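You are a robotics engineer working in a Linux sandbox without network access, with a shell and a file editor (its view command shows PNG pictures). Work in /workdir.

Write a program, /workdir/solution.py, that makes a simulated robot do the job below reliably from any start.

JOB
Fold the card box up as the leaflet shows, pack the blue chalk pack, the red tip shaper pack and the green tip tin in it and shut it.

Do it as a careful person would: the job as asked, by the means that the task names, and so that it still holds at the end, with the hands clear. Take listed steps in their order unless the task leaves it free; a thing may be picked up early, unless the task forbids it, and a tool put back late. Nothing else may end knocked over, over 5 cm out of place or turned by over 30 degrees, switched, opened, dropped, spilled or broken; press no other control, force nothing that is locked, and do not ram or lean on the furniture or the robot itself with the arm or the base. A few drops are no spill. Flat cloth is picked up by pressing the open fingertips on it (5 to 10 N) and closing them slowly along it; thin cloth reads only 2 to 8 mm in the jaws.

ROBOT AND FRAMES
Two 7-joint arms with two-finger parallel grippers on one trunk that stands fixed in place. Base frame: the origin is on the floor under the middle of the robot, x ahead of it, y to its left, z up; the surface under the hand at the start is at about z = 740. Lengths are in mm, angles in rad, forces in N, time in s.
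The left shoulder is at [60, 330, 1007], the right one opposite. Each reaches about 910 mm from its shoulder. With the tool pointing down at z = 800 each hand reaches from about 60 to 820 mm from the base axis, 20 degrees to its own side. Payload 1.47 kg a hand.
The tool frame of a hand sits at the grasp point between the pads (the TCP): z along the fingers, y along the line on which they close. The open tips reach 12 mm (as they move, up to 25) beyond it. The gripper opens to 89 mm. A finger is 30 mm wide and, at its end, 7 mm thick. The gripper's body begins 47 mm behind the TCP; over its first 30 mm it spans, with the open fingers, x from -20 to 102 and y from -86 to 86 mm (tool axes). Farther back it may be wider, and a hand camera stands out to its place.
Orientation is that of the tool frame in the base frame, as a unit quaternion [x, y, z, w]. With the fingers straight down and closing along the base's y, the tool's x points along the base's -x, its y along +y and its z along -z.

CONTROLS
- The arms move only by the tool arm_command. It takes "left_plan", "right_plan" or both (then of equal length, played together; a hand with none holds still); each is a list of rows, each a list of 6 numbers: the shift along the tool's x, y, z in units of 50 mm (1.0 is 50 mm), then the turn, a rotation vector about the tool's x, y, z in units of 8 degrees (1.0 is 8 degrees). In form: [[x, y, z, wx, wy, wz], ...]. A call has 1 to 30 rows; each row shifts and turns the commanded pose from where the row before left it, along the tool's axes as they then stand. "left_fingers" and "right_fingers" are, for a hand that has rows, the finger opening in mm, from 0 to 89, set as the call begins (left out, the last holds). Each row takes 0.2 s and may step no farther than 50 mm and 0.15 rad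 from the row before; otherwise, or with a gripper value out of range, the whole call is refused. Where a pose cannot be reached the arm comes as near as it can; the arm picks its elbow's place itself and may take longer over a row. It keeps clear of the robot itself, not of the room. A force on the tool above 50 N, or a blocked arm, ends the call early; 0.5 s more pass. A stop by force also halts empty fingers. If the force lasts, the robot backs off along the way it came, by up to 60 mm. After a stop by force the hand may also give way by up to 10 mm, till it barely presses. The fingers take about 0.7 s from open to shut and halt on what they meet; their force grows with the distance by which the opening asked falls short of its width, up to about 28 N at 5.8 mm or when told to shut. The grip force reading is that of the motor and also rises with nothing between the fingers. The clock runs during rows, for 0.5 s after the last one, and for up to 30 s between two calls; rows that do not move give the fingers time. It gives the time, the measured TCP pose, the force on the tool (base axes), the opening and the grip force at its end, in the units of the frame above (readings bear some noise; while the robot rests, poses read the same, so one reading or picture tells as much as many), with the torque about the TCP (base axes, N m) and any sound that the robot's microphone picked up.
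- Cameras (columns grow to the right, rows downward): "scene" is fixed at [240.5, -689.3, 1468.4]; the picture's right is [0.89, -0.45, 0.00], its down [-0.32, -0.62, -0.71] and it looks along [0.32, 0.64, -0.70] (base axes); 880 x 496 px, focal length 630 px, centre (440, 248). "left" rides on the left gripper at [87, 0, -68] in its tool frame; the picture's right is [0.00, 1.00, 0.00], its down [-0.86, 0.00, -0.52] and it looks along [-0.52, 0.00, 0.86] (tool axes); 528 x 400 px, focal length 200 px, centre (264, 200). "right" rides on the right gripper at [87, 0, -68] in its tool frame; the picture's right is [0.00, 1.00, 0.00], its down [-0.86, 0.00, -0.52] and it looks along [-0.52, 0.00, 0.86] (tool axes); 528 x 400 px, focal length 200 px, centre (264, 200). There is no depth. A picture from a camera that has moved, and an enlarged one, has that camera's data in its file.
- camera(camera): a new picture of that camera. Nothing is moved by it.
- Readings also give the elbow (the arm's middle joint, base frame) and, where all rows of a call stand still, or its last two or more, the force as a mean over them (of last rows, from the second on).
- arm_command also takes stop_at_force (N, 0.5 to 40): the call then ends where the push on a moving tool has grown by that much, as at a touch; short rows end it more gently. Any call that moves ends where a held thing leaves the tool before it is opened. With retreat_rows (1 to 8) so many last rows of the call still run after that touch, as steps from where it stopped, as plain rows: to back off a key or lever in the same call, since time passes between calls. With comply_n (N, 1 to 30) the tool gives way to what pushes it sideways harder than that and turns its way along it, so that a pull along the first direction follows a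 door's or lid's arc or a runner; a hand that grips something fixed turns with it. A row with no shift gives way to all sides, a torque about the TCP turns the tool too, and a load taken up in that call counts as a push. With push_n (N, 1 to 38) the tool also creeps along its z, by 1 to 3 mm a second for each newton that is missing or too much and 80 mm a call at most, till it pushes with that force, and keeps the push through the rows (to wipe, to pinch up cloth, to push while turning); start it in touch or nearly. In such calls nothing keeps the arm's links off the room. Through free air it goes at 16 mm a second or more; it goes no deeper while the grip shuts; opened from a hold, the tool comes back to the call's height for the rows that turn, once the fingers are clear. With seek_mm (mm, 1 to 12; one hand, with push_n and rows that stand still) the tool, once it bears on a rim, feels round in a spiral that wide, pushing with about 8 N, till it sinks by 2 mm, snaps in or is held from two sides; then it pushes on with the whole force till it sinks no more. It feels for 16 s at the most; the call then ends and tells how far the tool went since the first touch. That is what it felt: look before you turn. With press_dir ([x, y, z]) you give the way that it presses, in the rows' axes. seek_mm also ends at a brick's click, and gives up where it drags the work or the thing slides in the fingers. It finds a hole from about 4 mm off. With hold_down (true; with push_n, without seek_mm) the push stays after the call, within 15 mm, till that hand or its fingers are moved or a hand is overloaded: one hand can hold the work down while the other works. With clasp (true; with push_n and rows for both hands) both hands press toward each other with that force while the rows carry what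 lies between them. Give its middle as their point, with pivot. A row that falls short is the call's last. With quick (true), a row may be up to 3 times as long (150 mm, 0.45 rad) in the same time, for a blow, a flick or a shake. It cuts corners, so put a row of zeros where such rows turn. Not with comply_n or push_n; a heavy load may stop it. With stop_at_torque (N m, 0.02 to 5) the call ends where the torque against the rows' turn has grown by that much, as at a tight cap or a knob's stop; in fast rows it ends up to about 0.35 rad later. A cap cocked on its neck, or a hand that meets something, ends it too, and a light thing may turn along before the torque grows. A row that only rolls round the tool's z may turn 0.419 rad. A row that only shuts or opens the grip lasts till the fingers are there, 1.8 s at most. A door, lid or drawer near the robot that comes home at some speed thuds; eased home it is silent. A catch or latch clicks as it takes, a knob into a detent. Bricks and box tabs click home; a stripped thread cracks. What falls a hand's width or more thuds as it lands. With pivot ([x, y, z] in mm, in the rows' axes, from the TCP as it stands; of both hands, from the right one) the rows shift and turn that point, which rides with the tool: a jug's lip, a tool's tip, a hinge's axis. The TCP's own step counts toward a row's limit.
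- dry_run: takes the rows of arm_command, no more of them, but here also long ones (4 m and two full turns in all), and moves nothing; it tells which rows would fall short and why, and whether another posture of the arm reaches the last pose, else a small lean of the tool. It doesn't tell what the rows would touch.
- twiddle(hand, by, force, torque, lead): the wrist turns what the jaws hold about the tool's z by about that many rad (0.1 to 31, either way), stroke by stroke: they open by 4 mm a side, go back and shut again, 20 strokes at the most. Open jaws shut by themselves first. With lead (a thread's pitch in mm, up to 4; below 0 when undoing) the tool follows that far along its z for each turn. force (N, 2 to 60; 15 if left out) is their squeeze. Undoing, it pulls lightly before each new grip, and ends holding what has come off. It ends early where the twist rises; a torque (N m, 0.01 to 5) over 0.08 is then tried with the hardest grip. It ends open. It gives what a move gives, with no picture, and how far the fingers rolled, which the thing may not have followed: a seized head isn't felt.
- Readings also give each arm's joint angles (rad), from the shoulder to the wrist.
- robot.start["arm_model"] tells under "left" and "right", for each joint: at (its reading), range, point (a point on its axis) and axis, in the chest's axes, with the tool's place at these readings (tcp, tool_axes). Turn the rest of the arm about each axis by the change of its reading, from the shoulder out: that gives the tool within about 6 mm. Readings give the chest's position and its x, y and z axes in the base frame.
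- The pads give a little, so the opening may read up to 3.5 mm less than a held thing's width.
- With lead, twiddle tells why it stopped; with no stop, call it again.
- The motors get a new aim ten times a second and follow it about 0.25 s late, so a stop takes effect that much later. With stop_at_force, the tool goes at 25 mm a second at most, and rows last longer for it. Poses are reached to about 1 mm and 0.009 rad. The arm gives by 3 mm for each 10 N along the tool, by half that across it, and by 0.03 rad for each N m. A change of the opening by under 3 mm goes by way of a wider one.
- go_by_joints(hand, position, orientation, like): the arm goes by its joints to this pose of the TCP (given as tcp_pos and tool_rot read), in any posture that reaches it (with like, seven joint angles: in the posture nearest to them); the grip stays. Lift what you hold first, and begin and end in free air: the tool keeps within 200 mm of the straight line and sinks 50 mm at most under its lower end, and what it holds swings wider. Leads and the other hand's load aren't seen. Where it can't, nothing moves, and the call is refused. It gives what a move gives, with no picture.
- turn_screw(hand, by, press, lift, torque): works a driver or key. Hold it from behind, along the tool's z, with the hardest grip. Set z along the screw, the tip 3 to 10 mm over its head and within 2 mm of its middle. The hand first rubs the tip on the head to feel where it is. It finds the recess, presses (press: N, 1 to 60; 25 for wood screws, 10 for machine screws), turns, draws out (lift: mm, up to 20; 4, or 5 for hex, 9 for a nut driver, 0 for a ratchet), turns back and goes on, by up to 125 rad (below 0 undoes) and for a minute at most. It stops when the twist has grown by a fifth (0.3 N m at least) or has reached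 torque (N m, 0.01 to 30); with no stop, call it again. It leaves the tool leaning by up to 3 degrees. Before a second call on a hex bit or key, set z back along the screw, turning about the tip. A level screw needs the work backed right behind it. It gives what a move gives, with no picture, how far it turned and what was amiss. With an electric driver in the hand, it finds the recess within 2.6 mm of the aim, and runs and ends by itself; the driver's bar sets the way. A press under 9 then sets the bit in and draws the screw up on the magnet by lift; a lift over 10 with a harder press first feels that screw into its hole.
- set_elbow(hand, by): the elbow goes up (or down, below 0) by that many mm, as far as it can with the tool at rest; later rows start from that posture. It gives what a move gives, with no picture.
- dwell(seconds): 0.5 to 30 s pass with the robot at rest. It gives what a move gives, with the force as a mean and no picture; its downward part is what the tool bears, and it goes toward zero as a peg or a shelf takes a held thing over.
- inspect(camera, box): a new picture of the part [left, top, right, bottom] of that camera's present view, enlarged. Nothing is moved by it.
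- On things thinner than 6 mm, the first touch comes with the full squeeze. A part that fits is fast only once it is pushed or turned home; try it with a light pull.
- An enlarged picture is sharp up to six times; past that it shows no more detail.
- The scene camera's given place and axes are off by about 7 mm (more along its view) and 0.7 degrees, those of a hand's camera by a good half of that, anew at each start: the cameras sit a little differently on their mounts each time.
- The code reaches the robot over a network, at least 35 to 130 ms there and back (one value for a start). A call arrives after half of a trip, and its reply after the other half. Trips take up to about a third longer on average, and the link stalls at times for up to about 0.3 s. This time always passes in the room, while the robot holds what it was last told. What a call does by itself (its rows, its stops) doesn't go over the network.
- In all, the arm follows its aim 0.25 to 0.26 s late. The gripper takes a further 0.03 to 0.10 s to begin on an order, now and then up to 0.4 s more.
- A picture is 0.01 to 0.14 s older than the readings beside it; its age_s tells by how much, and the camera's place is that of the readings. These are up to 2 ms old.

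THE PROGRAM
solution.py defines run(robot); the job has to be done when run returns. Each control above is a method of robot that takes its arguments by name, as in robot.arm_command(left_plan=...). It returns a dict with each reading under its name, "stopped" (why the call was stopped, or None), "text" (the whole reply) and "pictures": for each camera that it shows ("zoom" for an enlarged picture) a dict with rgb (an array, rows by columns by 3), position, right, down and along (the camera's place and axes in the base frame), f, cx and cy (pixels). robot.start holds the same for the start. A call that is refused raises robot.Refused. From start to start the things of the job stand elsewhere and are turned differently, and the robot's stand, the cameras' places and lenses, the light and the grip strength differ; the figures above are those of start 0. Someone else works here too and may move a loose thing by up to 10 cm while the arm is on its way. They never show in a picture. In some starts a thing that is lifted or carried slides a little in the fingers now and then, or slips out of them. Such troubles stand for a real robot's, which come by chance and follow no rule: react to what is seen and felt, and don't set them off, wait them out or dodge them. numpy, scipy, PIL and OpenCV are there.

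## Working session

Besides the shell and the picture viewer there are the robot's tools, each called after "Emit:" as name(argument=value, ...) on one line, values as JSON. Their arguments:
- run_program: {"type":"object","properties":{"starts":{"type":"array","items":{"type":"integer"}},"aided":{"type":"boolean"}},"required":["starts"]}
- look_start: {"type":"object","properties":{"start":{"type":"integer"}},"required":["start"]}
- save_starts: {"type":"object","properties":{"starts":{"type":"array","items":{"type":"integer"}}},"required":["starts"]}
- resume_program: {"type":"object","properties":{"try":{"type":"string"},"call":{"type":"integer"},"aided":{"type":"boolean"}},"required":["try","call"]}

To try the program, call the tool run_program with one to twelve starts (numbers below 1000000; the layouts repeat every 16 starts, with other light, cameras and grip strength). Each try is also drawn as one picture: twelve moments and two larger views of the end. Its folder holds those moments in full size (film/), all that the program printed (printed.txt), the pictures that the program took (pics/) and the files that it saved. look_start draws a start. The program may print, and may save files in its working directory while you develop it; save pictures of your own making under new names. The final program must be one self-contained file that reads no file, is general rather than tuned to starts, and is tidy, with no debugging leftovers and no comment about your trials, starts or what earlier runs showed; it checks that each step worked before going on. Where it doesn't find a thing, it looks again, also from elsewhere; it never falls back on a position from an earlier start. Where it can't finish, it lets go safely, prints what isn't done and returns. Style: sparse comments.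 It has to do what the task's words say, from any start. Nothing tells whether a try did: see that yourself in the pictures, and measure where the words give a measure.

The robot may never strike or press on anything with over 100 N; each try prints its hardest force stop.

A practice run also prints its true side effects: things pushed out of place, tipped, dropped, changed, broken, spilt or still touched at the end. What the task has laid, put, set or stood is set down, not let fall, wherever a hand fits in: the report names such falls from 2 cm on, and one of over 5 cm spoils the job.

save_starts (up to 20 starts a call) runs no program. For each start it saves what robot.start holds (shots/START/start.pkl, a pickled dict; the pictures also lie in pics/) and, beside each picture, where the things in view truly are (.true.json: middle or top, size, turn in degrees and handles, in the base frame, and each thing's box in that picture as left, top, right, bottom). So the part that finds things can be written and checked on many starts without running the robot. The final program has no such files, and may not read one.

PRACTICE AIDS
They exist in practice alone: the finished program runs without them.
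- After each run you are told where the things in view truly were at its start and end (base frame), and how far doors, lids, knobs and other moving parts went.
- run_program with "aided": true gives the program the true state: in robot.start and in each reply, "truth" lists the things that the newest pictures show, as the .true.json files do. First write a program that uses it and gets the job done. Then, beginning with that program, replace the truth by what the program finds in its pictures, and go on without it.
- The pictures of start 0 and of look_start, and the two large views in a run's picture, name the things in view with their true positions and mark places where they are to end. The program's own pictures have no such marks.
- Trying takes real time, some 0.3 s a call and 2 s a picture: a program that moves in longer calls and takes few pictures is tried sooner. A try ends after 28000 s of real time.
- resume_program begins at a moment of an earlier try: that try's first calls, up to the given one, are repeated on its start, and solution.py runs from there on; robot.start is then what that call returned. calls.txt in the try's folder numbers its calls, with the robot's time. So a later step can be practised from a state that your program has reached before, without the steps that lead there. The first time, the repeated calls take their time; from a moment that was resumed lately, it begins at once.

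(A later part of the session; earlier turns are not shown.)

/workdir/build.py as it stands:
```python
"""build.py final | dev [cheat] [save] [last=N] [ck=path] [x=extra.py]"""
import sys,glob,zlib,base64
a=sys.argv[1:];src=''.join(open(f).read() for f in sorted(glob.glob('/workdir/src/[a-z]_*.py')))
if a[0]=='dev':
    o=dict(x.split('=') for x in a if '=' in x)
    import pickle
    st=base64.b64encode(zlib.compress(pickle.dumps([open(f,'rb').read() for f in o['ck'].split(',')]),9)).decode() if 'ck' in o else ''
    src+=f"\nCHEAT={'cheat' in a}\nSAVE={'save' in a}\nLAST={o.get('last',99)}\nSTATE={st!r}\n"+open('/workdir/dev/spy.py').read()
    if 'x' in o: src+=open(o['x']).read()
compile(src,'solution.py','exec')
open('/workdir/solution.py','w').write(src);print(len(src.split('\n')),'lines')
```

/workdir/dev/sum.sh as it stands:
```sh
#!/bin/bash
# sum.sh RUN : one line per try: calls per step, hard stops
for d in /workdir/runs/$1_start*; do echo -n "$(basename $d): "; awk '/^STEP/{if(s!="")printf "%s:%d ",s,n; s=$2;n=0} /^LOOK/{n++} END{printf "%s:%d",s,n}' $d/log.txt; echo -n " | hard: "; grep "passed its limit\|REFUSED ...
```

Emit:
run_program(starts=[333,323,328,401,406,409,412,415], aided=true)

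```text
start 333: the program ran to its end; ended at 866 s after 431 calls; force stops 0; side effects: none; picture: runs/058_start333/film.png
truly, at the start (base frame, mm): card box middle [537.0, 64.0, 741.0], turned -79.0 degrees; blue chalk pack middle [553.0, 269.0, 752.0], turned -137.0 degrees; card box inside top [539.0, 64.0, 743.0], turned -79.0 degrees; red tip shaper pack middle [636.0, 319.0, 750.0], turned 173.0 degrees; green tip tin middle [536.0, -125.0, 749.0], turned -7.0 degrees; card box right front ear middle [469.0, -59.0, 741.0], turned to -0.0 degrees (shut 90.0, open 0.0); card box right side middle [557.0, -42.0, 741.0], turned to 0.0 degrees (shut 90.0, open 0.0); card box inner wall middle [402.0, 38.0, 741.0], turned to 0.0 degrees (shut 90.0, open 0.0); card box wall top middle [426.0, 43.0, 741.0], turned to -0.0 degrees (shut 90.0, open 0.0); card box front wall middle [451.0, 47.0, 741.0], turned to -0.0 degrees (shut 90.0, open 0.0); card box left front ear middle [429.0, 153.0, 741.0], turned to -0.0 degrees (shut 90.0, open 0.0); card box right back ear middle [644.0, -26.0, 741.0], turned to 0.0 degrees (shut 90.0, open 0.0); card box left side middle [517.0, 170.0, 741.0], turned to 0.0 degrees (shut 90.0, open 0.0); screw-on tip middle [536.0, -375.0, 755.0], turned -90.0 degrees; cracked ferrule middle [583.0, -375.0, 759.0], turned -90.0 degrees; card box back wall middle [624.0, 80.0, 741.0], turned to -0.0 degrees (shut 90.0, open 0.0)
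truly, at the end (base frame, mm): card box middle [467.0, 15.0, 741.0], turned -92.0 degrees; card box inside top [469.0, 15.0, 743.0], turned -92.0 degrees; card box left lid wing middle [474.0, 95.0, 769.0], turned to 96.5 degrees (shut 90.0, open 0.0); card box left side middle [470.0, 102.0, 763.0], turned to 90.1 degrees (shut 90.0, open 0.0); card box right lid wing middle [469.0, -65.0, 769.0], turned to 96.3 degrees (shut 90.0, open 0.0); card box right side middle [464.0, -70.0, 763.0], turned to 91.5 degrees (shut 90.0, open 0.0); card box left back ear middle [532.0, 75.0, 763.0], turned to 89.3 degrees (shut 90.0, open 0.0); card box lid middle [474.0, 15.0, 784.0], turned to 92.9 degrees (shut 90.0, open 0.0); card box back wall middle [535.0, 13.0, 763.0], turned to 87.1 degrees (shut 90.0, open 0.0); card box wall top middle [403.0, 18.0, 785.0], turned to 82.1 degrees (shut 90.0, open 0.0); screw-on tip middle [536.0, -375.0, 755.0], turned -90.0 degrees; cracked ferrule middle [583.0, -375.0, 759.0], turned -90.0 degrees; card box lid flap middle [412.0, 17.0, 767.0], turned to 86.6 degrees (shut 90.0, open 0.0); card box inner wall middle [407.0, 17.0, 764.0], turned to 96.9 degrees (shut 90.0, open 0.0); card box front wall middle [400.0, 18.0, 763.0], turned to 89.4 degrees (shut 90.0, open 0.0); tip parts board middle [558.0, -400.0, 747.0], turned -90.0 degrees
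truly, parts that move: card box right front ear turns from 90 (shut) to 0 (open) degrees: -0 at the start, -78.9 to 151.9 on the way, 89.6 at the end; card box right side turns from 90 (shut) to 0 (open) degrees: 0 at the start, -0.1 to 160.8 on the way, 91.5 at the end; card box inner wall turns from 90 (shut) to 0 (open) degrees: 0 at the start, 0 to 111.8 on the way, 96.9 at the end; card box wall top turns from 90 (shut) to 0 (open) degrees: -0 at the start, -0 to 98.4 on the way, 82.1 at the end; card box front wall turns from 90 (shut) to 0 (open) degrees: -0 at the start, -0.3 to 90.8 on the way, 89.4 at the end; card box left front ear turns from 90 (shut) to 0 (open) degrees: -0 at the start, -78.9 to 145.7 on the way, 89.5 at the end; card box right back ear turns from 90 (shut) to 0 (open) degrees: 0 at the start, -78.9 to 155.2 on the way, 89.4 at the end; card box left side turns from 90 (shut) to 0 (open) degrees: 0 at the start, 0 to 160.7 on the way, 90.1 at the end
end step 11 calls 431 t 865s real 1385s

start 323: the program ran to its end; ended at 950 s after 503 calls; force stops 0; side effects: none; picture: runs/058_start323/film.png
truly, at the start (base frame, mm): card box middle [517.0, 67.0, 741.0], turned -94.0 degrees; blue chalk pack middle [489.0, 287.0, 752.0], turned 136.0 degrees; card box inside top [519.0, 67.0, 743.0], turned -94.0 degrees; red tip shaper pack middle [772.0, 310.0, 750.0], turned -31.0 degrees; green tip tin middle [527.0, -129.0, 749.0], turned 94.0 degrees; card box right front ear middle [419.0, -34.0, 741.0], turned to -0.0 degrees (shut 90.0, open 0.0); card box right side middle [509.0, -40.0, 741.0], turned to 0.0 degrees (shut 90.0, open 0.0); card box front wall middle [429.0, 74.0, 741.0], turned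 to -0.0 degrees (shut 90.0, open 0.0); card box right back ear middle [597.0, -46.0, 741.0], turned to 0.0 degrees (shut 90.0, open 0.0); card box wall top middle [404.0, 75.0, 741.0], turned to -0.0 degrees (shut 90.0, open 0.0); card box inner wall middle [380.0, 77.0, 741.0], turned to -0.0 degrees (shut 90.0, open 0.0); card box back wall middle [605.0, 61.0, 741.0], turned to -0.0 degrees (shut 90.0, open 0.0); card box right lid wing middle [684.0, -43.0, 741.0], turned to 0.0 degrees (shut 90.0, open 0.0); card box left front ear middle [435.0, 182.0, 741.0], turned to -0.0 degrees (shut 90.0, open 0.0); card box left side middle [525.0, 175.0, 741.0], turned to 0.0 degrees (shut 90.0, open 0.0); card box lid middle [688.0, 55.0, 741.0], turned to -0.0 degrees (shut 90.0, open 0.0)
truly, at the end (base frame, mm): card box inside top [475.0, 12.0, 743.0], turned -89.0 degrees; card box right lid wing middle [479.0, -68.0, 769.0], turned to 96.1 degrees (shut 90.0, open 0.0); card box left lid wing middle [477.0, 92.0, 769.0], turned to 96.3 degrees (shut 90.0, open 0.0); card box right side middle [475.0, -74.0, 763.0], turned to 89.9 degrees (shut 90.0, open 0.0); card box left side middle [472.0, 99.0, 763.0], turned to 90.2 degrees (shut 90.0, open 0.0); card box right back ear middle [538.0, -49.0, 763.0], turned to 89.3 degrees (shut 90.0, open 0.0); screw-on tip middle [586.0, -325.0, 755.0], turned -90.0 degrees; card box lid middle [481.0, 12.0, 784.0], turned to 93.0 degrees (shut 90.0, open 0.0); cracked ferrule middle [633.0, -325.0, 759.0], turned -90.0 degrees; card box back wall middle [541.0, 13.0, 763.0], turned to 87.1 degrees (shut 90.0, open 0.0); tip parts board middle [608.0, -350.0, 747.0], turned -90.0 degrees; card box wall top middle [410.0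, 11.0, 785.0], turned to 82.6 degrees (shut 90.0, open 0.0); brass collar middle [586.0, -375.0, 753.0], turned -90.0 degrees; card box lid flap middle [418.0, 11.0, 767.0], turned to 86.5 degrees (shut 90.0, open 0.0); card box inner wall middle [414.0, 11.0, 764.0], turned to 96.3 degrees (shut 90.0, open 0.0); new ferrule middle [633.0, -375.0, 759.0], turned -90.0 degrees
truly, parts that move: card box right front ear turns from 90 (shut) to 0 (open) degrees: -0 at the start, -78.9 to 146.7 on the way, 89.5 at the end; card box right side turns from 90 (shut) to 0 (open) degrees: 0 at the start, -0.1 to 160.7 on the way, 89.9 at the end; card box front wall turns from 90 (shut) to 0 (open) degrees: -0 at the start, -0.3 to 90.7 on the way, 89.4 at the end; card box right back ear turns from 90 (shut) to 0 (open) degrees: 0 at the start, -78.9 to 149.9 on the way, 89.3 at the end; card box wall top turns from 90 (shut) to 0 (open) degrees: -0 at the start, -0 to 97.7 on the way, 82.6 at the end; card box inner wall turns from 90 (shut) to 0 (open) degrees: -0 at the start, -0 to 110.4 on the way, 96.3 at the end; card box back wall turns from 90 (shut) to 0 (open) degrees: -0 at the start, -1.2 to 90.6 on the way, 87.1 at the end; card box right lid wing turns from 90 (shut) to 0 (open) degrees: 0 at the start, 0 to 172 on the way, 96.1 at the end
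end step 11 calls 503 t 950s real 1470s

start 328: the program ran to its end; ended at 939 s after 484 calls; force stops 0; side effects: none; picture: runs/058_start328/film.png
truly, at the start (base frame, mm): card box middle [474.0, 46.0, 741.0], turned -106.0 degrees; blue chalk pack middle [541.0, 319.0, 752.0], turned 165.0 degrees; card box inside top [476.0, 46.0, 743.0], turned -106.0 degrees; red tip shaper pack middle [666.0, 177.0, 750.0], turned -167.0 degrees; green tip tin middle [542.0, -169.0, 749.0], turned 100.0 degrees; card box right side middle [443.0, -57.0, 741.0], turned to 0.0 degrees (shut 90.0, open 0.0); card box right back ear middle [528.0, -82.0, 741.0], turned to 0.0 degrees (shut 90.0, open 0.0); card box right front ear middle [357.0, -32.0, 741.0], turned to -0.0 degrees (shut 90.0, open 0.0); card box left side middle [505.0, 150.0, 741.0], turned to 0.0 degrees (shut 90.0, open 0.0); card box right lid wing middle [613.0, -97.0, 741.0], turned to 0.0 degrees (shut 90.0, open 0.0); card box left front ear middle [418.0, 176.0, 741.0], turned to -0.0 degrees (shut 90.0, open 0.0); card box left back ear middle [589.0, 125.0, 741.0], turned to 0.0 degrees (shut 90.0, open 0.0); card box back wall middle [559.0, 21.0, 741.0], turned to -0.0 degrees (shut 90.0, open 0.0); card box front wall middle [389.0, 71.0, 741.0], turned to -0.0 degrees (shut 90.0, open 0.0); card box wall top middle [366.0, 78.0, 741.0], turned to -0.0 degrees (shut 90.0, open 0.0); card box lid middle [638.0, -2.0, 741.0], turned to -0.0 degrees (shut 90.0, open 0.0)
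truly, at the end (base frame, mm): card box inside top [457.0, -20.0, 743.0], turned -91.0 degrees; card box left lid wing middle [461.0, 61.0, 767.0], turned to 96.1 degrees (shut 90.0, open 0.0); card box left side middle [457.0, 67.0, 763.0], turned to 90.8 degrees (shut 90.0, open 0.0); card box right lid wing middle [459.0, -100.0, 767.0], turned to 96.2 degrees (shut 90.0, open 0.0); card box right side middle [454.0, -106.0, 763.0], turned to 90.6 degrees (shut 90.0, open 0.0); cracked ferrule middle [533.0, -375.0, 759.0], turned -90.0 degrees; card box lid middle [462.0, -20.0, 783.0], turned to 94.0 degrees (shut 90.0, open 0.0); screw-on tip middle [486.0, -375.0, 755.0], turned -90.0 degrees; card box back wall middle [523.0, -21.0, 763.0], turned to 87.2 degrees (shut 90.0, open 0.0); card box wall top middle [392.0, -19.0, 785.0], turned to 81.9 degrees (shut 90.0, open 0.0); tip parts board middle [508.0, -400.0, 747.0], turned -90.0 degrees; card box inner wall middle [395.0, -19.0, 764.0], turned to 97.0 degrees (shut 90.0, open 0.0); new ferrule middle [533.0, -425.0, 759.0], turned -90.0 degrees; card box front wall middle [388.0, -19.0, 763.0], turned to 89.4 degrees (shut 90.0, open 0.0); brass collar middle [486.0, -425.0, 753.0], turned -90.0 degrees; box leaflet middle [887.0, 57.0, 873.0], turned -86.0 degrees
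truly, parts that move: card box right side turns from 90 (shut) to 0 (open) degrees: 0 at the start, -0.1 to 160.7 on the way, 90.6 at the end; card box right back ear turns from 90 (shut) to 0 (open) degrees: 0 at the start, -78.9 to 150.7 on the way, 89.4 at the end; card box right front ear turns from 90 (shut) to 0 (open) degrees: -0 at the start, -78.9 to 147.7 on the way, 89.6 at the end; card box left side turns from 90 (shut) to 0 (open) degrees: 0 at the start, -0.1 to 160.8 on the way, 90.8 at the end; card box right lid wing turns from 90 (shut) to 0 (open) degrees: 0 at the start, -0.1 to 172 on the way, 96.2 at the end; card box left front ear turns from 90 (shut) to 0 (open) degrees: -0 at the start, -78.9 to 147.6 on the way, 89.6 at the end; card box left back ear turns from 90 (shut) to 0 (open) degrees: 0 at the start, -78.9 to 152.9 on the way, 89.4 at the end; card box back wall turns from 90 (shut) to 0 (open) degrees: -0 at the start, -1.3 to 90.6 on the way, 87.2 at the end
end step 11 calls 484 t 939s real 1527s

start 401: the program ran to its end; ended at 1032 s after 546 calls; force stops 0; side effects: none; picture: runs/058_start401/film.png
truly, at the start (base frame, mm): card box middle [654.0, 9.0, 741.0], turned 154.0 degrees; blue chalk pack middle [467.0, 137.0, 752.0], turned -106.0 degrees; card box inside top [653.0, 7.0, 743.0], turned 154.0 degrees; red tip shaper pack middle [665.0, 334.0, 750.0], turned -111.0 degrees; green tip tin middle [456.0, 57.0, 749.0], turned -151.0 degrees; card box right lid wing middle [490.0, -105.0, 741.0], turned to 0.0 degrees (shut 90.0, open 0.0); card box right front ear middle [596.0, 137.0, 741.0], turned to -0.0 degrees (shut 90.0, open 0.0); card box right side middle [556.0,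 56.0, 741.0], turned to 0.0 degrees (shut 90.0, open 0.0); card box right back ear middle [518.0, -23.0, 741.0], turned to 0.0 degrees (shut 90.0, open 0.0); card box lid flap middle [545.0, -216.0, 741.0], turned to 0.0 degrees (shut 90.0, open 0.0); card box lid middle [579.0, -146.0, 741.0], turned to -0.0 degrees (shut 90.0, open 0.0); card box back wall middle [615.0, -71.0, 741.0], turned to -0.0 degrees (shut 90.0, open 0.0); card box front wall middle [692.0, 88.0, 741.0], turned to -0.0 degrees (shut 90.0, open 0.0); card box wall top middle [703.0, 110.0, 741.0], turned to -0.0 degrees (shut 90.0, open 0.0); card box inner wall middle [714.0, 132.0, 741.0], turned to 0.0 degrees (shut 90.0, open 0.0)
truly, at the end (base frame, mm): card box inside top [472.0, 14.0, 743.0], turned -87.0 degrees; card box right lid wing middle [479.0, -66.0, 767.0], turned to 96.2 degrees (shut 90.0, open 0.0); card box right side middle [474.0, -72.0, 763.0], turned to 91.6 degrees (shut 90.0, open 0.0); card box left lid wing middle [472.0, 94.0, 767.0], turned to 95.8 degrees (shut 90.0, open 0.0); card box left side middle [467.0, 99.0, 763.0], turned to 91.6 degrees (shut 90.0, open 0.0); card box lid middle [477.0, 14.0, 783.0], turned to 94.4 degrees (shut 90.0, open 0.0); card box back wall middle [538.0, 17.0, 763.0], turned to 87.2 degrees (shut 90.0, open 0.0); card box wall top middle [407.0, 11.0, 785.0], turned to 82.3 degrees (shut 90.0, open 0.0); screw-on tip middle [586.0, -375.0, 755.0], turned -90.0 degrees; card box lid flap middle [415.0, 11.0, 764.0], turned to 85.2 degrees (shut 90.0, open 0.0); card box inner wall middle [411.0, 11.0, 764.0], turned to 96.7 degrees (shut 90.0, open 0.0); card box front wall middle [404.0, 10.0, 763.0], turned to 89.4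 degrees (shut 90.0, open 0.0); cracked ferrule middle [633.0, -375.0, 759.0], turned -90.0 degrees; tip parts board middle [608.0, -400.0, 747.0], turned -90.0 degrees; brass collar middle [586.0, -425.0, 753.0], turned -90.0 degrees; new ferrule middle [633.0, -425.0, 759.0], turned -90.0 degrees
truly, parts that move: card box right lid wing turns from 90 (shut) to 0 (open) degrees: 0 at the start, -0.1 to 172 on the way, 96.2 at the end; card box right front ear turns from 90 (shut) to 0 (open) degrees: -0 at the start, -78.9 to 152.9 on the way, 89.6 at the end; card box right side turns from 90 (shut) to 0 (open) degrees: 0 at the start, -0.1 to 160.9 on the way, 91.6 at the end; card box right back ear turns from 90 (shut) to 0 (open) degrees: 0 at the start, -78.9 to 150.4 on the way, 89.4 at the end; card box lid flap turns from 90 (shut) to 0 (open) degrees: 0 at the start, 0 to 108.5 on the way, 85.2 at the end; card box lid turns from 90 (shut) to 0 (open) degrees: -0 at the start, -0.3 to 94.4 on the way, 94.4 at the end; card box back wall turns from 90 (shut) to 0 (open) degrees: -0 at the start, -1.2 to 90.7 on the way, 87.2 at the end; card box front wall turns from 90 (shut) to 0 (open) degrees: -0 at the start, -0.3 to 90.8 on the way, 89.4 at the end
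end step 11 calls 546 t 1031s real 1609s

start 406: the program ran to its end; ended at 935 s after 456 calls; force stops 0; side effects: none; picture: runs/058_start406/film.png
truly, at the start (base frame, mm): card box middle [566.0, -58.0, 741.0], turned -103.0 degrees; blue chalk pack middle [668.0, 206.0, 752.0], turned -4.0 degrees; card box inside top [568.0, -58.0, 743.0], turned -103.0 degrees; red tip shaper pack middle [778.0, 88.0, 750.0], turned 54.0 degrees; green tip tin middle [532.0, -228.0, 749.0], turned -62.0 degrees; card box right front ear middle [454.0, -142.0, 741.0], turned to -0.0 degrees (shut 90.0, open 0.0); card box right side middle [542.0, -163.0, 741.0], turned to 0.0 degrees (shut 90.0, open 0.0); card box wall top middle [456.0, -32.0, 741.0], turned to -0.0 degrees (shut 90.0, open 0.0); card box inner wall middle [432.0, -26.0, 741.0], turned to 0.0 degrees (shut 90.0, open 0.0); card box front wall middle [480.0, -38.0, 741.0], turned to -0.0 degrees (shut 90.0, open 0.0); card box right back ear middle [627.0, -183.0, 741.0], turned to 0.0 degrees (shut 90.0, open 0.0); card box left front ear middle [503.0, 68.0, 741.0], turned to -0.0 degrees (shut 90.0, open 0.0); card box back wall middle [652.0, -78.0, 741.0], turned to -0.0 degrees (shut 90.0, open 0.0); card box left side middle [591.0, 47.0, 741.0], turned to 0.0 degrees (shut 90.0, open 0.0); card box right lid wing middle [713.0, -193.0, 741.0], turned to 0.0 degrees (shut 90.0, open 0.0); card box lid middle [733.0, -97.0, 741.0], turned to -0.0 degrees (shut 90.0, open 0.0)
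truly, at the end (base frame, mm): card box inside top [480.0, 11.0, 743.0], turned -89.0 degrees; card box right lid wing middle [485.0, -69.0, 769.0], turned to 95.9 degrees (shut 90.0, open 0.0); card box left lid wing middle [481.0, 92.0, 769.0], turned to 95.8 degrees (shut 90.0, open 0.0); card box right side middle [480.0, -75.0, 763.0], turned to 91.5 degrees (shut 90.0, open 0.0); card box left side middle [477.0, 97.0, 763.0], turned to 91.4 degrees (shut 90.0, open 0.0); card box lid middle [486.0, 12.0, 785.0], turned to 92.6 degrees (shut 90.0, open 0.0); card box back wall middle [546.0, 13.0, 763.0], turned to 87.0 degrees (shut 90.0, open 0.0); card box wall top middle [415.0, 10.0, 785.0], turned to 81.4 degrees (shut 90.0, open 0.0); card box lid flap middle [423.0, 10.0, 768.0], turned to 86.8 degrees (shut 90.0, open 0.0); card box inner wall middle [419.0, 10.0, 764.0], turned to 97.6 degrees (shut 90.0, open 0.0); card box front wall middle [412.0, 10.0, 763.0], turned to 89.4 degrees (shut 90.0, open 0.0); screw-on tip middle [586.0, -525.0, 755.0], turned -90.0 degrees; tip parts board middle [608.0, -550.0, 747.0], turned -90.0 degrees
truly, parts that move: card box right front ear turns from 90 (shut) to 0 (open) degrees: -0 at the start, -78.9 to 149.9 on the way, 89.6 at the end; card box right side turns from 90 (shut) to 0 (open) degrees: 0 at the start, -0.1 to 160.8 on the way, 91.5 at the end; card box wall top turns from 90 (shut) to 0 (open) degrees: -0 at the start, -0 to 98.1 on the way, 81.4 at the end; card box inner wall turns from 90 (shut) to 0 (open) degrees: 0 at the start, 0 to 112.1 on the way, 97.6 at the end; card box front wall turns from 90 (shut) to 0 (open) degrees: -0 at the start, -0.2 to 90.7 on the way, 89.4 at the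 end; card box right back ear turns from 90 (shut) to 0 (open) degrees: 0 at the start, -78.9 to 150.4 on the way, 89.4 at the end; card box left front ear turns from 90 (shut) to 0 (open) degrees: -0 at the start, -78.9 to 149.5 on the way, 89.6 at the end; card box back wall turns from 90 (shut) to 0 (open) degrees: -0 at the start, -1.2 to 90.7 on the way, 87 at the end
end step 11 calls 456 t 935s real 1449s

start 409: the program ran to its end; ended at 918 s after 461 calls; force stops 0; side effects: none; picture: runs/058_start409/film.png
truly, at the start (base frame, mm): card box middle [473.0, -139.0, 741.0], turned 29.0 degrees; blue chalk pack middle [628.0, 120.0, 752.0], turned 89.0 degrees; card box inside top [472.0, -138.0, 743.0], turned 29.0 degrees; red tip shaper pack middle [636.0, 235.0, 750.0], turned -56.0 degrees; green tip tin middle [563.0, -385.0, 749.0], turned -93.0 degrees; card box right lid wing middle [474.0, 61.0, 741.0], turned to 0.0 degrees (shut 90.0, open 0.0); card box lid flap middle [352.0, 79.0, 741.0], turned to 0.0 degrees (shut 90.0, open 0.0); card box left front ear middle [423.0, -270.0, 741.0], turned to -0.0 degrees (shut 90.0, open 0.0); card box lid middle [390.0, 11.0, 741.0], turned to -0.0 degrees (shut 90.0, open 0.0); card box left side middle [379.0, -192.0, 741.0], turned to 0.0 degrees (shut 90.0, open 0.0); card box right back ear middle [525.0, -10.0, 741.0], turned to 0.0 degrees (shut 90.0, open 0.0); card box front wall middle [516.0, -216.0, 741.0], turned to -0.0 degrees (shut 90.0, open 0.0); card box wall top middle [528.0, -238.0, 741.0], turned to -0.0 degrees (shut 90.0, open 0.0); card box left back ear middle [336.0, -115.0, 741.0], turned to 0.0 degrees (shut 90.0, open 0.0); card box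 back wall middle [430.0, -62.0, 741.0], turned to -0.0 degrees (shut 90.0, open 0.0); card box inner wall middle [540.0, -259.0, 741.0], turned to 0.0 degrees (shut 90.0, open 0.0)
truly, at the end (base frame, mm): card box inside top [454.0, 12.0, 743.0], turned -91.0 degrees; card box right lid wing middle [456.0, -68.0, 767.0], turned to 96.5 degrees (shut 90.0, open 0.0); card box left lid wing middle [460.0, 93.0, 767.0], turned to 95.3 degrees (shut 90.0, open 0.0); card box left side middle [455.0, 99.0, 763.0], turned to 90.0 degrees (shut 90.0, open 0.0); card box right side middle [451.0, -74.0, 763.0], turned to 90.0 degrees (shut 90.0, open 0.0); card box lid middle [460.0, 12.0, 783.0], turned to 94.6 degrees (shut 90.0, open 0.0); card box back wall middle [520.0, 11.0, 763.0], turned to 87.2 degrees (shut 90.0, open 0.0); card box wall top middle [389.0, 14.0, 785.0], turned to 82.0 degrees (shut 90.0, open 0.0); card box lid flap middle [398.0, 14.0, 763.0], turned to 85.0 degrees (shut 90.0, open 0.0); card box inner wall middle [393.0, 14.0, 764.0], turned to 96.9 degrees (shut 90.0, open 0.0); card box front wall middle [386.0, 14.0, 763.0], turned to 89.4 degrees (shut 90.0, open 0.0); cracked ferrule middle [533.0, -475.0, 759.0], turned -90.0 degrees; screw-on tip middle [486.0, -475.0, 755.0], turned -90.0 degrees; tip parts board middle [508.0, -500.0, 747.0], turned -90.0 degrees; box leaflet middle [891.0, -137.0, 873.0], turned -87.0 degrees; brass collar middle [486.0, -525.0, 753.0], turned -90.0 degrees
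truly, parts that move: card box right lid wing turns from 90 (shut) to 0 (open) degrees: 0 at the start, -0.3 to 172 on the way, 96.5 at the end; card box lid flap turns from 90 (shut) to 0 (open) degrees: 0 at the start, -0.1 to 106.7 on the way, 85 at the end; card box left front ear turns from 90 (shut) to 0 (open) degrees: -0 at the start, -78.9 to 146 on the way, 89.5 at the end; card box lid turns from 90 (shut) to 0 (open) degrees: -0 at the start, -0.3 to 94.6 on the way, 94.6 at the end; card box left side turns from 90 (shut) to 0 (open) degrees: 0 at the start, 0 to 160.8 on the way, 90 at the end; card box right back ear turns from 90 (shut) to 0 (open) degrees: 0 at the start, -78.7 to 153.2 on the way, 89.4 at the end; card box front wall turns from 90 (shut) to 0 (open) degrees: -0 at the start, -0.2 to 90.7 on the way, 89.4 at the end; card box wall top turns from 90 (shut) to 0 (open) degrees: -0 at the start, -0 to 98.2 on the way, 82 at the end
end step 11 calls 461 t 918s real 1506s

start 412: the program ran to its end; ended at 918 s after 482 calls; force stops 0; side effects: none; picture: runs/058_start412/film.png
truly, at the start (base frame, mm): card box middle [390.0, 30.0, 741.0], turned -95.0 degrees; blue chalk pack middle [337.0, 241.0, 752.0], turned 83.0 degrees; card box inside top [392.0, 30.0, 743.0], turned -95.0 degrees; red tip shaper pack middle [619.0, 190.0, 750.0], turned 16.0 degrees; green tip tin middle [412.0, -214.0, 749.0], turned 47.0 degrees; card box left side middle [400.0, 138.0, 741.0], turned to 0.0 degrees (shut 90.0, open 0.0); card box left back ear middle [488.0, 129.0, 741.0], turned to 0.0 degrees (shut 90.0, open 0.0); card box left front ear middle [311.0, 146.0, 741.0], turned to -0.0 degrees (shut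 90.0, open 0.0); card box left lid wing middle [573.0, 111.0, 741.0], turned to 0.0 degrees (shut 90.0, open 0.0); card box right side middle [380.0, -78.0, 741.0], turned to 0.0 degrees (shut 90.0, open 0.0); card box back wall middle [478.0, 22.0, 741.0], turned to -0.0 degrees (shut 90.0, open 0.0); card box front wall middle [302.0, 38.0, 741.0], turned to -0.0 degrees (shut 90.0, open 0.0); card box right front ear middle [290.0, -69.0, 741.0], turned to -0.0 degrees (shut 90.0, open 0.0); card box wall top middle [278.0, 40.0, 741.0], turned to -0.0 degrees (shut 90.0, open 0.0); card box right back ear middle [467.0, -86.0, 741.0], turned to 0.0 degrees (shut 90.0, open 0.0); card box inner wall middle [253.0, 43.0, 741.0], turned to -0.0 degrees (shut 90.0, open 0.0)
truly, at the end (base frame, mm): card box middle [456.0, -1.0, 741.0], turned -88.0 degrees; card box inside top [458.0, -1.0, 743.0], turned -88.0 degrees; card box right lid wing middle [463.0, -81.0, 770.0], turned to 95.6 degrees (shut 90.0, open 0.0); card box left lid wing middle [457.0, 79.0, 770.0], turned to 97.1 degrees (shut 90.0, open 0.0); card box right side middle [459.0, -87.0, 763.0], turned to 90.0 degrees (shut 90.0, open 0.0); card box left side middle [453.0, 85.0, 763.0], turned to 90.7 degrees (shut 90.0, open 0.0); card box right back ear middle [522.0, -61.0, 763.0], turned to 89.3 degrees (shut 90.0, open 0.0); card box lid middle [463.0, -1.0, 786.0], turned to 91.6 degrees (shut 90.0, open 0.0); card box back wall middle [524.0, 2.0, 763.0], turned to 87.0 degrees (shut 90.0, open 0.0); card box wall top middle [393.0, -3.0, 785.0], turned to 81.1 degrees (shut 90.0, open 0.0); card box lid flap middle [401.0, -3.0, 770.0], turned to 87.6 degrees (shut 90.0, open 0.0);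 card box inner wall middle [397.0, -3.0, 764.0], turned to 97.8 degrees (shut 90.0, open 0.0); card box front wall middle [389.0, -3.0, 763.0], turned to 89.4 degrees (shut 90.0, open 0.0); cracked ferrule middle [483.0, -475.0, 759.0], turned -90.0 degrees; screw-on tip middle [436.0, -475.0, 755.0], turned -90.0 degrees; tip parts board middle [458.0, -500.0, 747.0], turned -90.0 degrees
truly, parts that move: card box left side turns from 90 (shut) to 0 (open) degrees: 0 at the start, 0 to 160.7 on the way, 90.7 at the end; card box left back ear turns from 90 (shut) to 0 (open) degrees: 0 at the start, -78.8 to 151.3 on the way, 89.4 at the end; card box left front ear turns from 90 (shut) to 0 (open) degrees: -0 at the start, -78.9 to 148.9 on the way, 89.6 at the end; card box left lid wing turns from 90 (shut) to 0 (open) degrees: 0 at the start, -0.3 to 172 on the way, 97.1 at the end; card box right side turns from 90 (shut) to 0 (open) degrees: 0 at the start, -0.1 to 160.7 on the way, 90 at the end; card box back wall turns from 90 (shut) to 0 (open) degrees: -0 at the start, -1.1 to 90.6 on the way, 87 at the end; card box front wall turns from 90 (shut) to 0 (open) degrees: -0 at the start, -0 to 90.6 on the way, 89.4 at the end; card box right front ear turns from 90 (shut) to 0 (open) degrees: -0 at the start, -78.8 to 144.7 on the way, 89.5 at the end
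end step 11 calls 482 t 918s real 1508s

start 415: the program ran to its end; ended at 905 s after 458 calls; force stops 0; side effects: none; picture: runs/058_start415/film.png
truly, at the start (base frame, mm): card box middle [605.0, -47.0, 741.0], turned -123.0 degrees; blue chalk pack middle [677.0, 208.0, 752.0], turned -57.0 degrees; card box inside top [607.0, -47.0, 743.0], turned -123.0 degrees; red tip shaper pack middle [486.0, 151.0, 750.0], turned -148.0 degrees; green tip tin middle [650.0, -306.0, 749.0], turned 116.0 degrees; card box right back ear middle [620.0, -185.0, 741.0], turned to 0.0 degrees (shut 90.0, open 0.0); card box inner wall middle [490.0, 28.0, 741.0], turned to 0.0 degrees (shut 90.0, open 0.0); card box right lid wing middle [698.0, -224.0, 741.0], turned to 0.0 degrees (shut 90.0, open 0.0); screw-on tip middle [586.0, -475.0, 755.0], turned -90.0 degrees; card box wall top middle [510.0, 15.0, 741.0], turned to -0.0 degrees (shut 90.0, open 0.0); cracked ferrule middle [633.0, -475.0, 759.0], turned -90.0 degrees; card box left front ear middle [588.0, 93.0, 741.0], turned to -0.0 degrees (shut 90.0, open 0.0); card box right side middle [546.0, -137.0, 741.0], turned to 0.0 degrees (shut 90.0, open 0.0); card box front wall middle [531.0, 2.0, 741.0], turned to -0.0 degrees (shut 90.0, open 0.0); tip parts board middle [608.0, -500.0, 747.0], turned -90.0 degrees; brass collar middle [586.0, -525.0, 753.0], turned -90.0 degrees
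truly, at the end (base frame, mm): card box middle [477.0, -8.0, 741.0], turned -88.0 degrees; card box inside top [479.0, -7.0, 743.0], turned -88.0 degrees; card box left lid wing middle [479.0, 73.0, 770.0], turned to 96.4 degrees (shut 90.0, open 0.0); card box right lid wing middle [483.0, -88.0, 770.0], turned to 96.4 degrees (shut 90.0, open 0.0); card box right side middle [479.0, -94.0, 763.0], turned to 90.4 degrees (shut 90.0, open 0.0); card box left side middle [474.0, 79.0, 763.0], turned to 90.0 degrees (shut 90.0, open 0.0); card box left back ear middle [539.0, 56.0, 763.0], turned to 89.3 degrees (shut 90.0, open 0.0); card box lid middle [484.0, -7.0, 786.0], turned to 91.8 degrees (shut 90.0, open 0.0); card box back wall middle [545.0, -6.0, 763.0], turned to 87.0 degrees (shut 90.0, open 0.0); card box wall top middle [413.0, -9.0, 785.0], turned to 80.9 degrees (shut 90.0, open 0.0); card box lid flap middle [422.0, -9.0, 770.0], turned to 87.4 degrees (shut 90.0, open 0.0); card box inner wall middle [417.0, -9.0, 764.0], turned to 98.0 degrees (shut 90.0, open 0.0); card box front wall middle [410.0, -9.0, 763.0], turned to 89.4 degrees (shut 90.0, open 0.0); screw-on tip middle [586.0, -475.0, 755.0], turned -90.0 degrees; cracked ferrule middle [633.0, -475.0, 759.0], turned -90.0 degrees; tip parts board middle [608.0, -500.0, 747.0], turned -90.0 degrees
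truly, parts that move: card box right back ear turns from 90 (shut) to 0 (open) degrees: 0 at the start, -78.9 to 151.4 on the way, 89.4 at the end; card box inner wall turns from 90 (shut) to 0 (open) degrees: 0 at the start, 0 to 112.1 on the way, 98 at the end; card box right lid wing turns from 90 (shut) to 0 (open) degrees: 0 at the start, 0 to 172 on the way, 96.4 at the end; card box wall top turns from 90 (shut) to 0 (open) degrees: -0 at the start, -0 to 97.9 on the way, 80.9 at the end; card box left front ear turns from 90 (shut) to 0 (open) degrees: -0 at the start, -78.9 to 146.1 on the way, 89.5 at the end; card box right side turns from 90 (shut) to 0 (open) degrees: 0 at the start, -0.1 to 160.8 on the way, 90.4 at the end; card box front wall turns from 90 (shut) to 0 (open) degrees: -0 at the start, -0.2 to 90.7 on the way, 89.4 at the end; card box left side turns from 90 (shut) to 0 (open) degrees: 0 at the start, 0 to 161 on the way, 90 at the end
end step 11 calls 458 t 905s real 1450s
```

```bash
cd /workdir; python3 build.py final; cmp solution.py dev/solution_057.py && echo same; dev/sum.sh 058; for d in runs/058_start*; do echo "== $d"; grep -h "left the tool" $d/log.txt | grep "carry\|lower" | cut -c1-90; grep -h "THING.*none" $d/log.txt | tr '\n' ';'; grep -h "withdraw<" $d/log.txt | cut -c1-50 | head -2; done; python3 - <<'EOF'
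import glob,re,collections,numpy as np
best=collections.defaultdict(list)
for f in glob.glob('/workdir/runs/058_start*/log.txt')+glob.glob('/workdir/runs/054_start*/log.txt'):
    for l in open(f):
        m=re.match(r'\d+ \d+s (\w+)',l)
        if m:
            for F in re.findall(r'F\((-?\d+),(-?\d+),(-?\d+)\)',l): best[m[1]].append(np.linalg.norm(list(map(int,F))))
for k,v in sorted(best.items(),key=lambda kv:-max(kv[1]))[:8]: print(k,np.round(sorted(v)[-5:]))
EOF
```

```text
1461 lines
same
058_start323: 0:0 1:2 2:2 3:2 4:2 5:2 6:2 7:1 8:3 9:2 10:6 11:1 | hard: 
058_start328: 0:0 1:3 2:2 3:2 4:2 5:2 6:2 7:1 8:3 9:2 10:3 11:1 | hard: 
058_start333: 0:0 1:2 2:2 3:2 4:2 5:1 6:2 7:1 8:2 9:2 10:3 11:1 | hard: 
058_start401: 0:0 1:5 2:2 3:2 4:2 5:2 6:2 7:1 8:3 9:2 10:4 11:1 | hard: 
058_start406: 0:0 1:2 2:2 3:2 4:2 5:2 6:2 7:1 8:3 9:2 10:5 11:1 | hard: 
058_start409: 0:0 1:4 2:2 3:2 4:3 5:2 6:2 7:1 8:2 9:2 10:3 11:1 | hard: 
058_start412: 0:0 1:2 2:2 3:2 4:2 5:2 6:2 7:1 8:3 9:2 10:3 11:1 | hard: 
058_start415: 0:0 1:3 2:2 3:2 4:2 5:2 6:2 7:1 8:3 9:2 10:5 11:1 | hard: 
== runs/058_start323
== runs/058_start328
== runs/058_start333
== runs/058_start401
== runs/058_start406
== runs/058_start409
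== runs/058_start412
== runs/058_start415
hold [34. 34. 34. 34. 34.]
snap [30. 31. 32. 33. 34.]
crease [24. 25. 25. 26. 26.]
slide [19. 20. 21. 21. 23.]
squeeze [15. 15. 16. 16. 20.]
drag [17. 17. 17. 17. 18.]
tuck [11. 12. 12. 12. 13.]
nudge [10. 10. 10. 11. 11.]
```

```bash
cd /workdir; for s in 323 406 415; do echo "== $s"; sed -n '/STEP 10 /,/STEP 11 /p' runs/058_start$s/log.txt | grep "THING\|LOOK\|grip<pick\|lower<\|steer<" | sed -E 's/ STOP.*\|/ STOP |/; s/ err\(.*//; s/^[0-9]+ [0-9]+s //' | cut -c1-70 | tr '\n' ';' | cut -c1-1500; echo; done
```

```text
== 323
steer<square: R(68,-38,47) F(-1,-0,1) w10 | b(-0,24,1);LOOK 373 0.94 (-11,476,-1);THING 378 red  n=1 (-312,772,59) ;grip<pick: L(-314,767,31) F(-0,-0,0) w34 | b(-1,-1,1);lower<carry: L(-328,716,32) F(-0,-0,1) w34 STOP | b(-1,-1,1);THING 389 red  n=1 (-325,722,59) ;LOOK 394 0.94 (-11,476,-0);THING 398 red  n=1 (-313,742,62) (34, 20, 72);THING 404 red  n=1 (-326,720,58) ;THING 409 red  n=1 (-325,721,58) ;grip<pick: L(-326,721,29) F(-1,0,0) w34 | b(-1,-1,0);lower<carry: L(-34,500,32) F(0,0,0) w34 STOP | b(-1,0,0);LOOK 425 0.94 (-11,476,-0);THING 425 red  n=2 (-36,499,-2) ;THING 430 blue n=1 (-288,489,46) ;grip<pick: L(-287,488,30) F(0,0,-0) w28 | b(-1,0,0);lower<carry: L(-41,453,33) F(-0,-0,2) w28 STOP | b(-1,0,0);LOOK 446 0.94 (-11,476,-0);THING 446 red  n=2 (-36,502,0) ;THING 446 blue n=2 (-42,450,0) ;THING 450 gree n=1 (217,537,0) ;grip<pick: R(218,539,26) F(0,-0,0) w0 | b(-1,-0,0);LOOK 460 0.93 (-11,476,-0);THING 460 red  n=2 (-36,503,0) ;THING 460 blue n=2 (-42,452,0) ;THING 464 gree n=1 (198,579,0) ;THING 468 gree n=1 (198,581,0) ;grip<pick: R(200,581,29) F(-0,-0,1) w44 | b(-1,0,0);lower<carry: R(31,477,32) F(-0,0,0) w44 STOP | b(-1,0,0);LOOK 484 0.91 (-11,476,-0);THING 484 red  n=2 (-35,502,-2) ;THING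 484 blue n=2 (-42,452,4) ;THING 484 gree n=2 (35,477,0) ;

== 406
steer<square: R(64,-38,46) F(-1,-1,0) w9 | b(-1,25,0);LOOK 363 0.92 (-11,479,1);THING 367 red  n=1 (-208,578,91) ;grip<pick: L(-207,578,27) F(-0,-1,-0) w34 | b(0,-0,-1);lower<carry: L(-35,505,30) F(0,-1,0) w34 STOP | b(0,-0,-1);LOOK 381 0.90 (-11,480,0);THING 381 red  n=2 (-38,503,0) ;THING 385 blue n=1 (-206,666,88) ;grip<pick: L(-207,665,29) F(0,0,-0) w28 | b(0,-1,-0);lower<carry: L(-41,456,32) F(-1,-1,0) w28 STOP | b(0,-1,-0);LOOK 399 0.87 (-11,480,0);THING 399 red  n=2 (-38,506,1) ;THING 399 blue n=2 (-44,454,7) ;THING 403 gree n=1 (227,535,0) ;grip<pick: R(227,535,28) F(-0,1,-0) w0 | b(0,-1,-0);LOOK 413 0.88 (-11,480,0);THING 413 red  n=2 (-38,506,2) ;THING 413 blue n=2 (-44,454,8) ;THING 417 gree n=1 (291,554,0) ;THING 421 gree n=1 (308,545,0) ;THING 425 gree n=1 (309,545,0) ;grip<pick: R(309,547,27) F(1,-0,0) w45 | b(0,-1,-0);lower<carry: R(31,483,30) F(-0,0,-0) w45 STOP | b(0,-1,-0);LOOK 439 0.87 (-11,480,0);THING 439 red  n=2 (-36,506,1) ;THING 439 blue n=2 (-44,454,4) ;THING 439 gree n=2 (28,484,0) ;

== 415
steer<square: R(65,-39,47) F(-1,-0,0) w10 | b(-0,26,-1);LOOK 367 0.92 (8,477,0);THING 371 red  n=1 (-204,482,124) ;grip<pick: L(-204,482,29) F(-0,1,-1) w34 | b(0,1,-0);lower<carry: L(-16,503,32) F(-1,1,0) w34 STOP | b(1,1,-0);LOOK 385 0.93 (9,478,0);THING 385 red  n=2 (-19,501,1) ;THING 389 blue n=1 (-209,677,34) ;grip<pick: L(-210,678,30) F(-0,1,-0) w28 | b(0,0,-0);lower<carry: L(-21,455,32) F(-0,-0,0) w28 STOP | b(0,0,-0);LOOK 404 0.91 (8,478,-0);THING 404 red  n=2 (-20,506,0) ;THING 404 blue n=2 (-22,452,3) ;THING 408 gree n=1 (306,652,0) ;grip<pick: R(305,652,40) F(1,1,-0) w0 | b(1,0,0);LOOK 419 0.91 (8,478,-0);THING 419 red  n=2 (-19,505,0) ;THING 419 blue n=2 (-23,452,0) ;THING 423 gree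 n=1 (343,617,0) ;THING 427 gree n=1 (344,617,0) ;grip<pick: R(343,617,28) F(-1,0,-0) w44 | b(1,0,0);lower<carry: R(50,480,31) F(0,-1,2) w44 STOP | b(1,0,0);LOOK 441 0.92 (8,478,-0);THING 441 red  n=2 (-19,506,0) ;THING 441 blue n=2 (-23,452,0) ;THING 441 gree n=2 (48,481,0) ;
```

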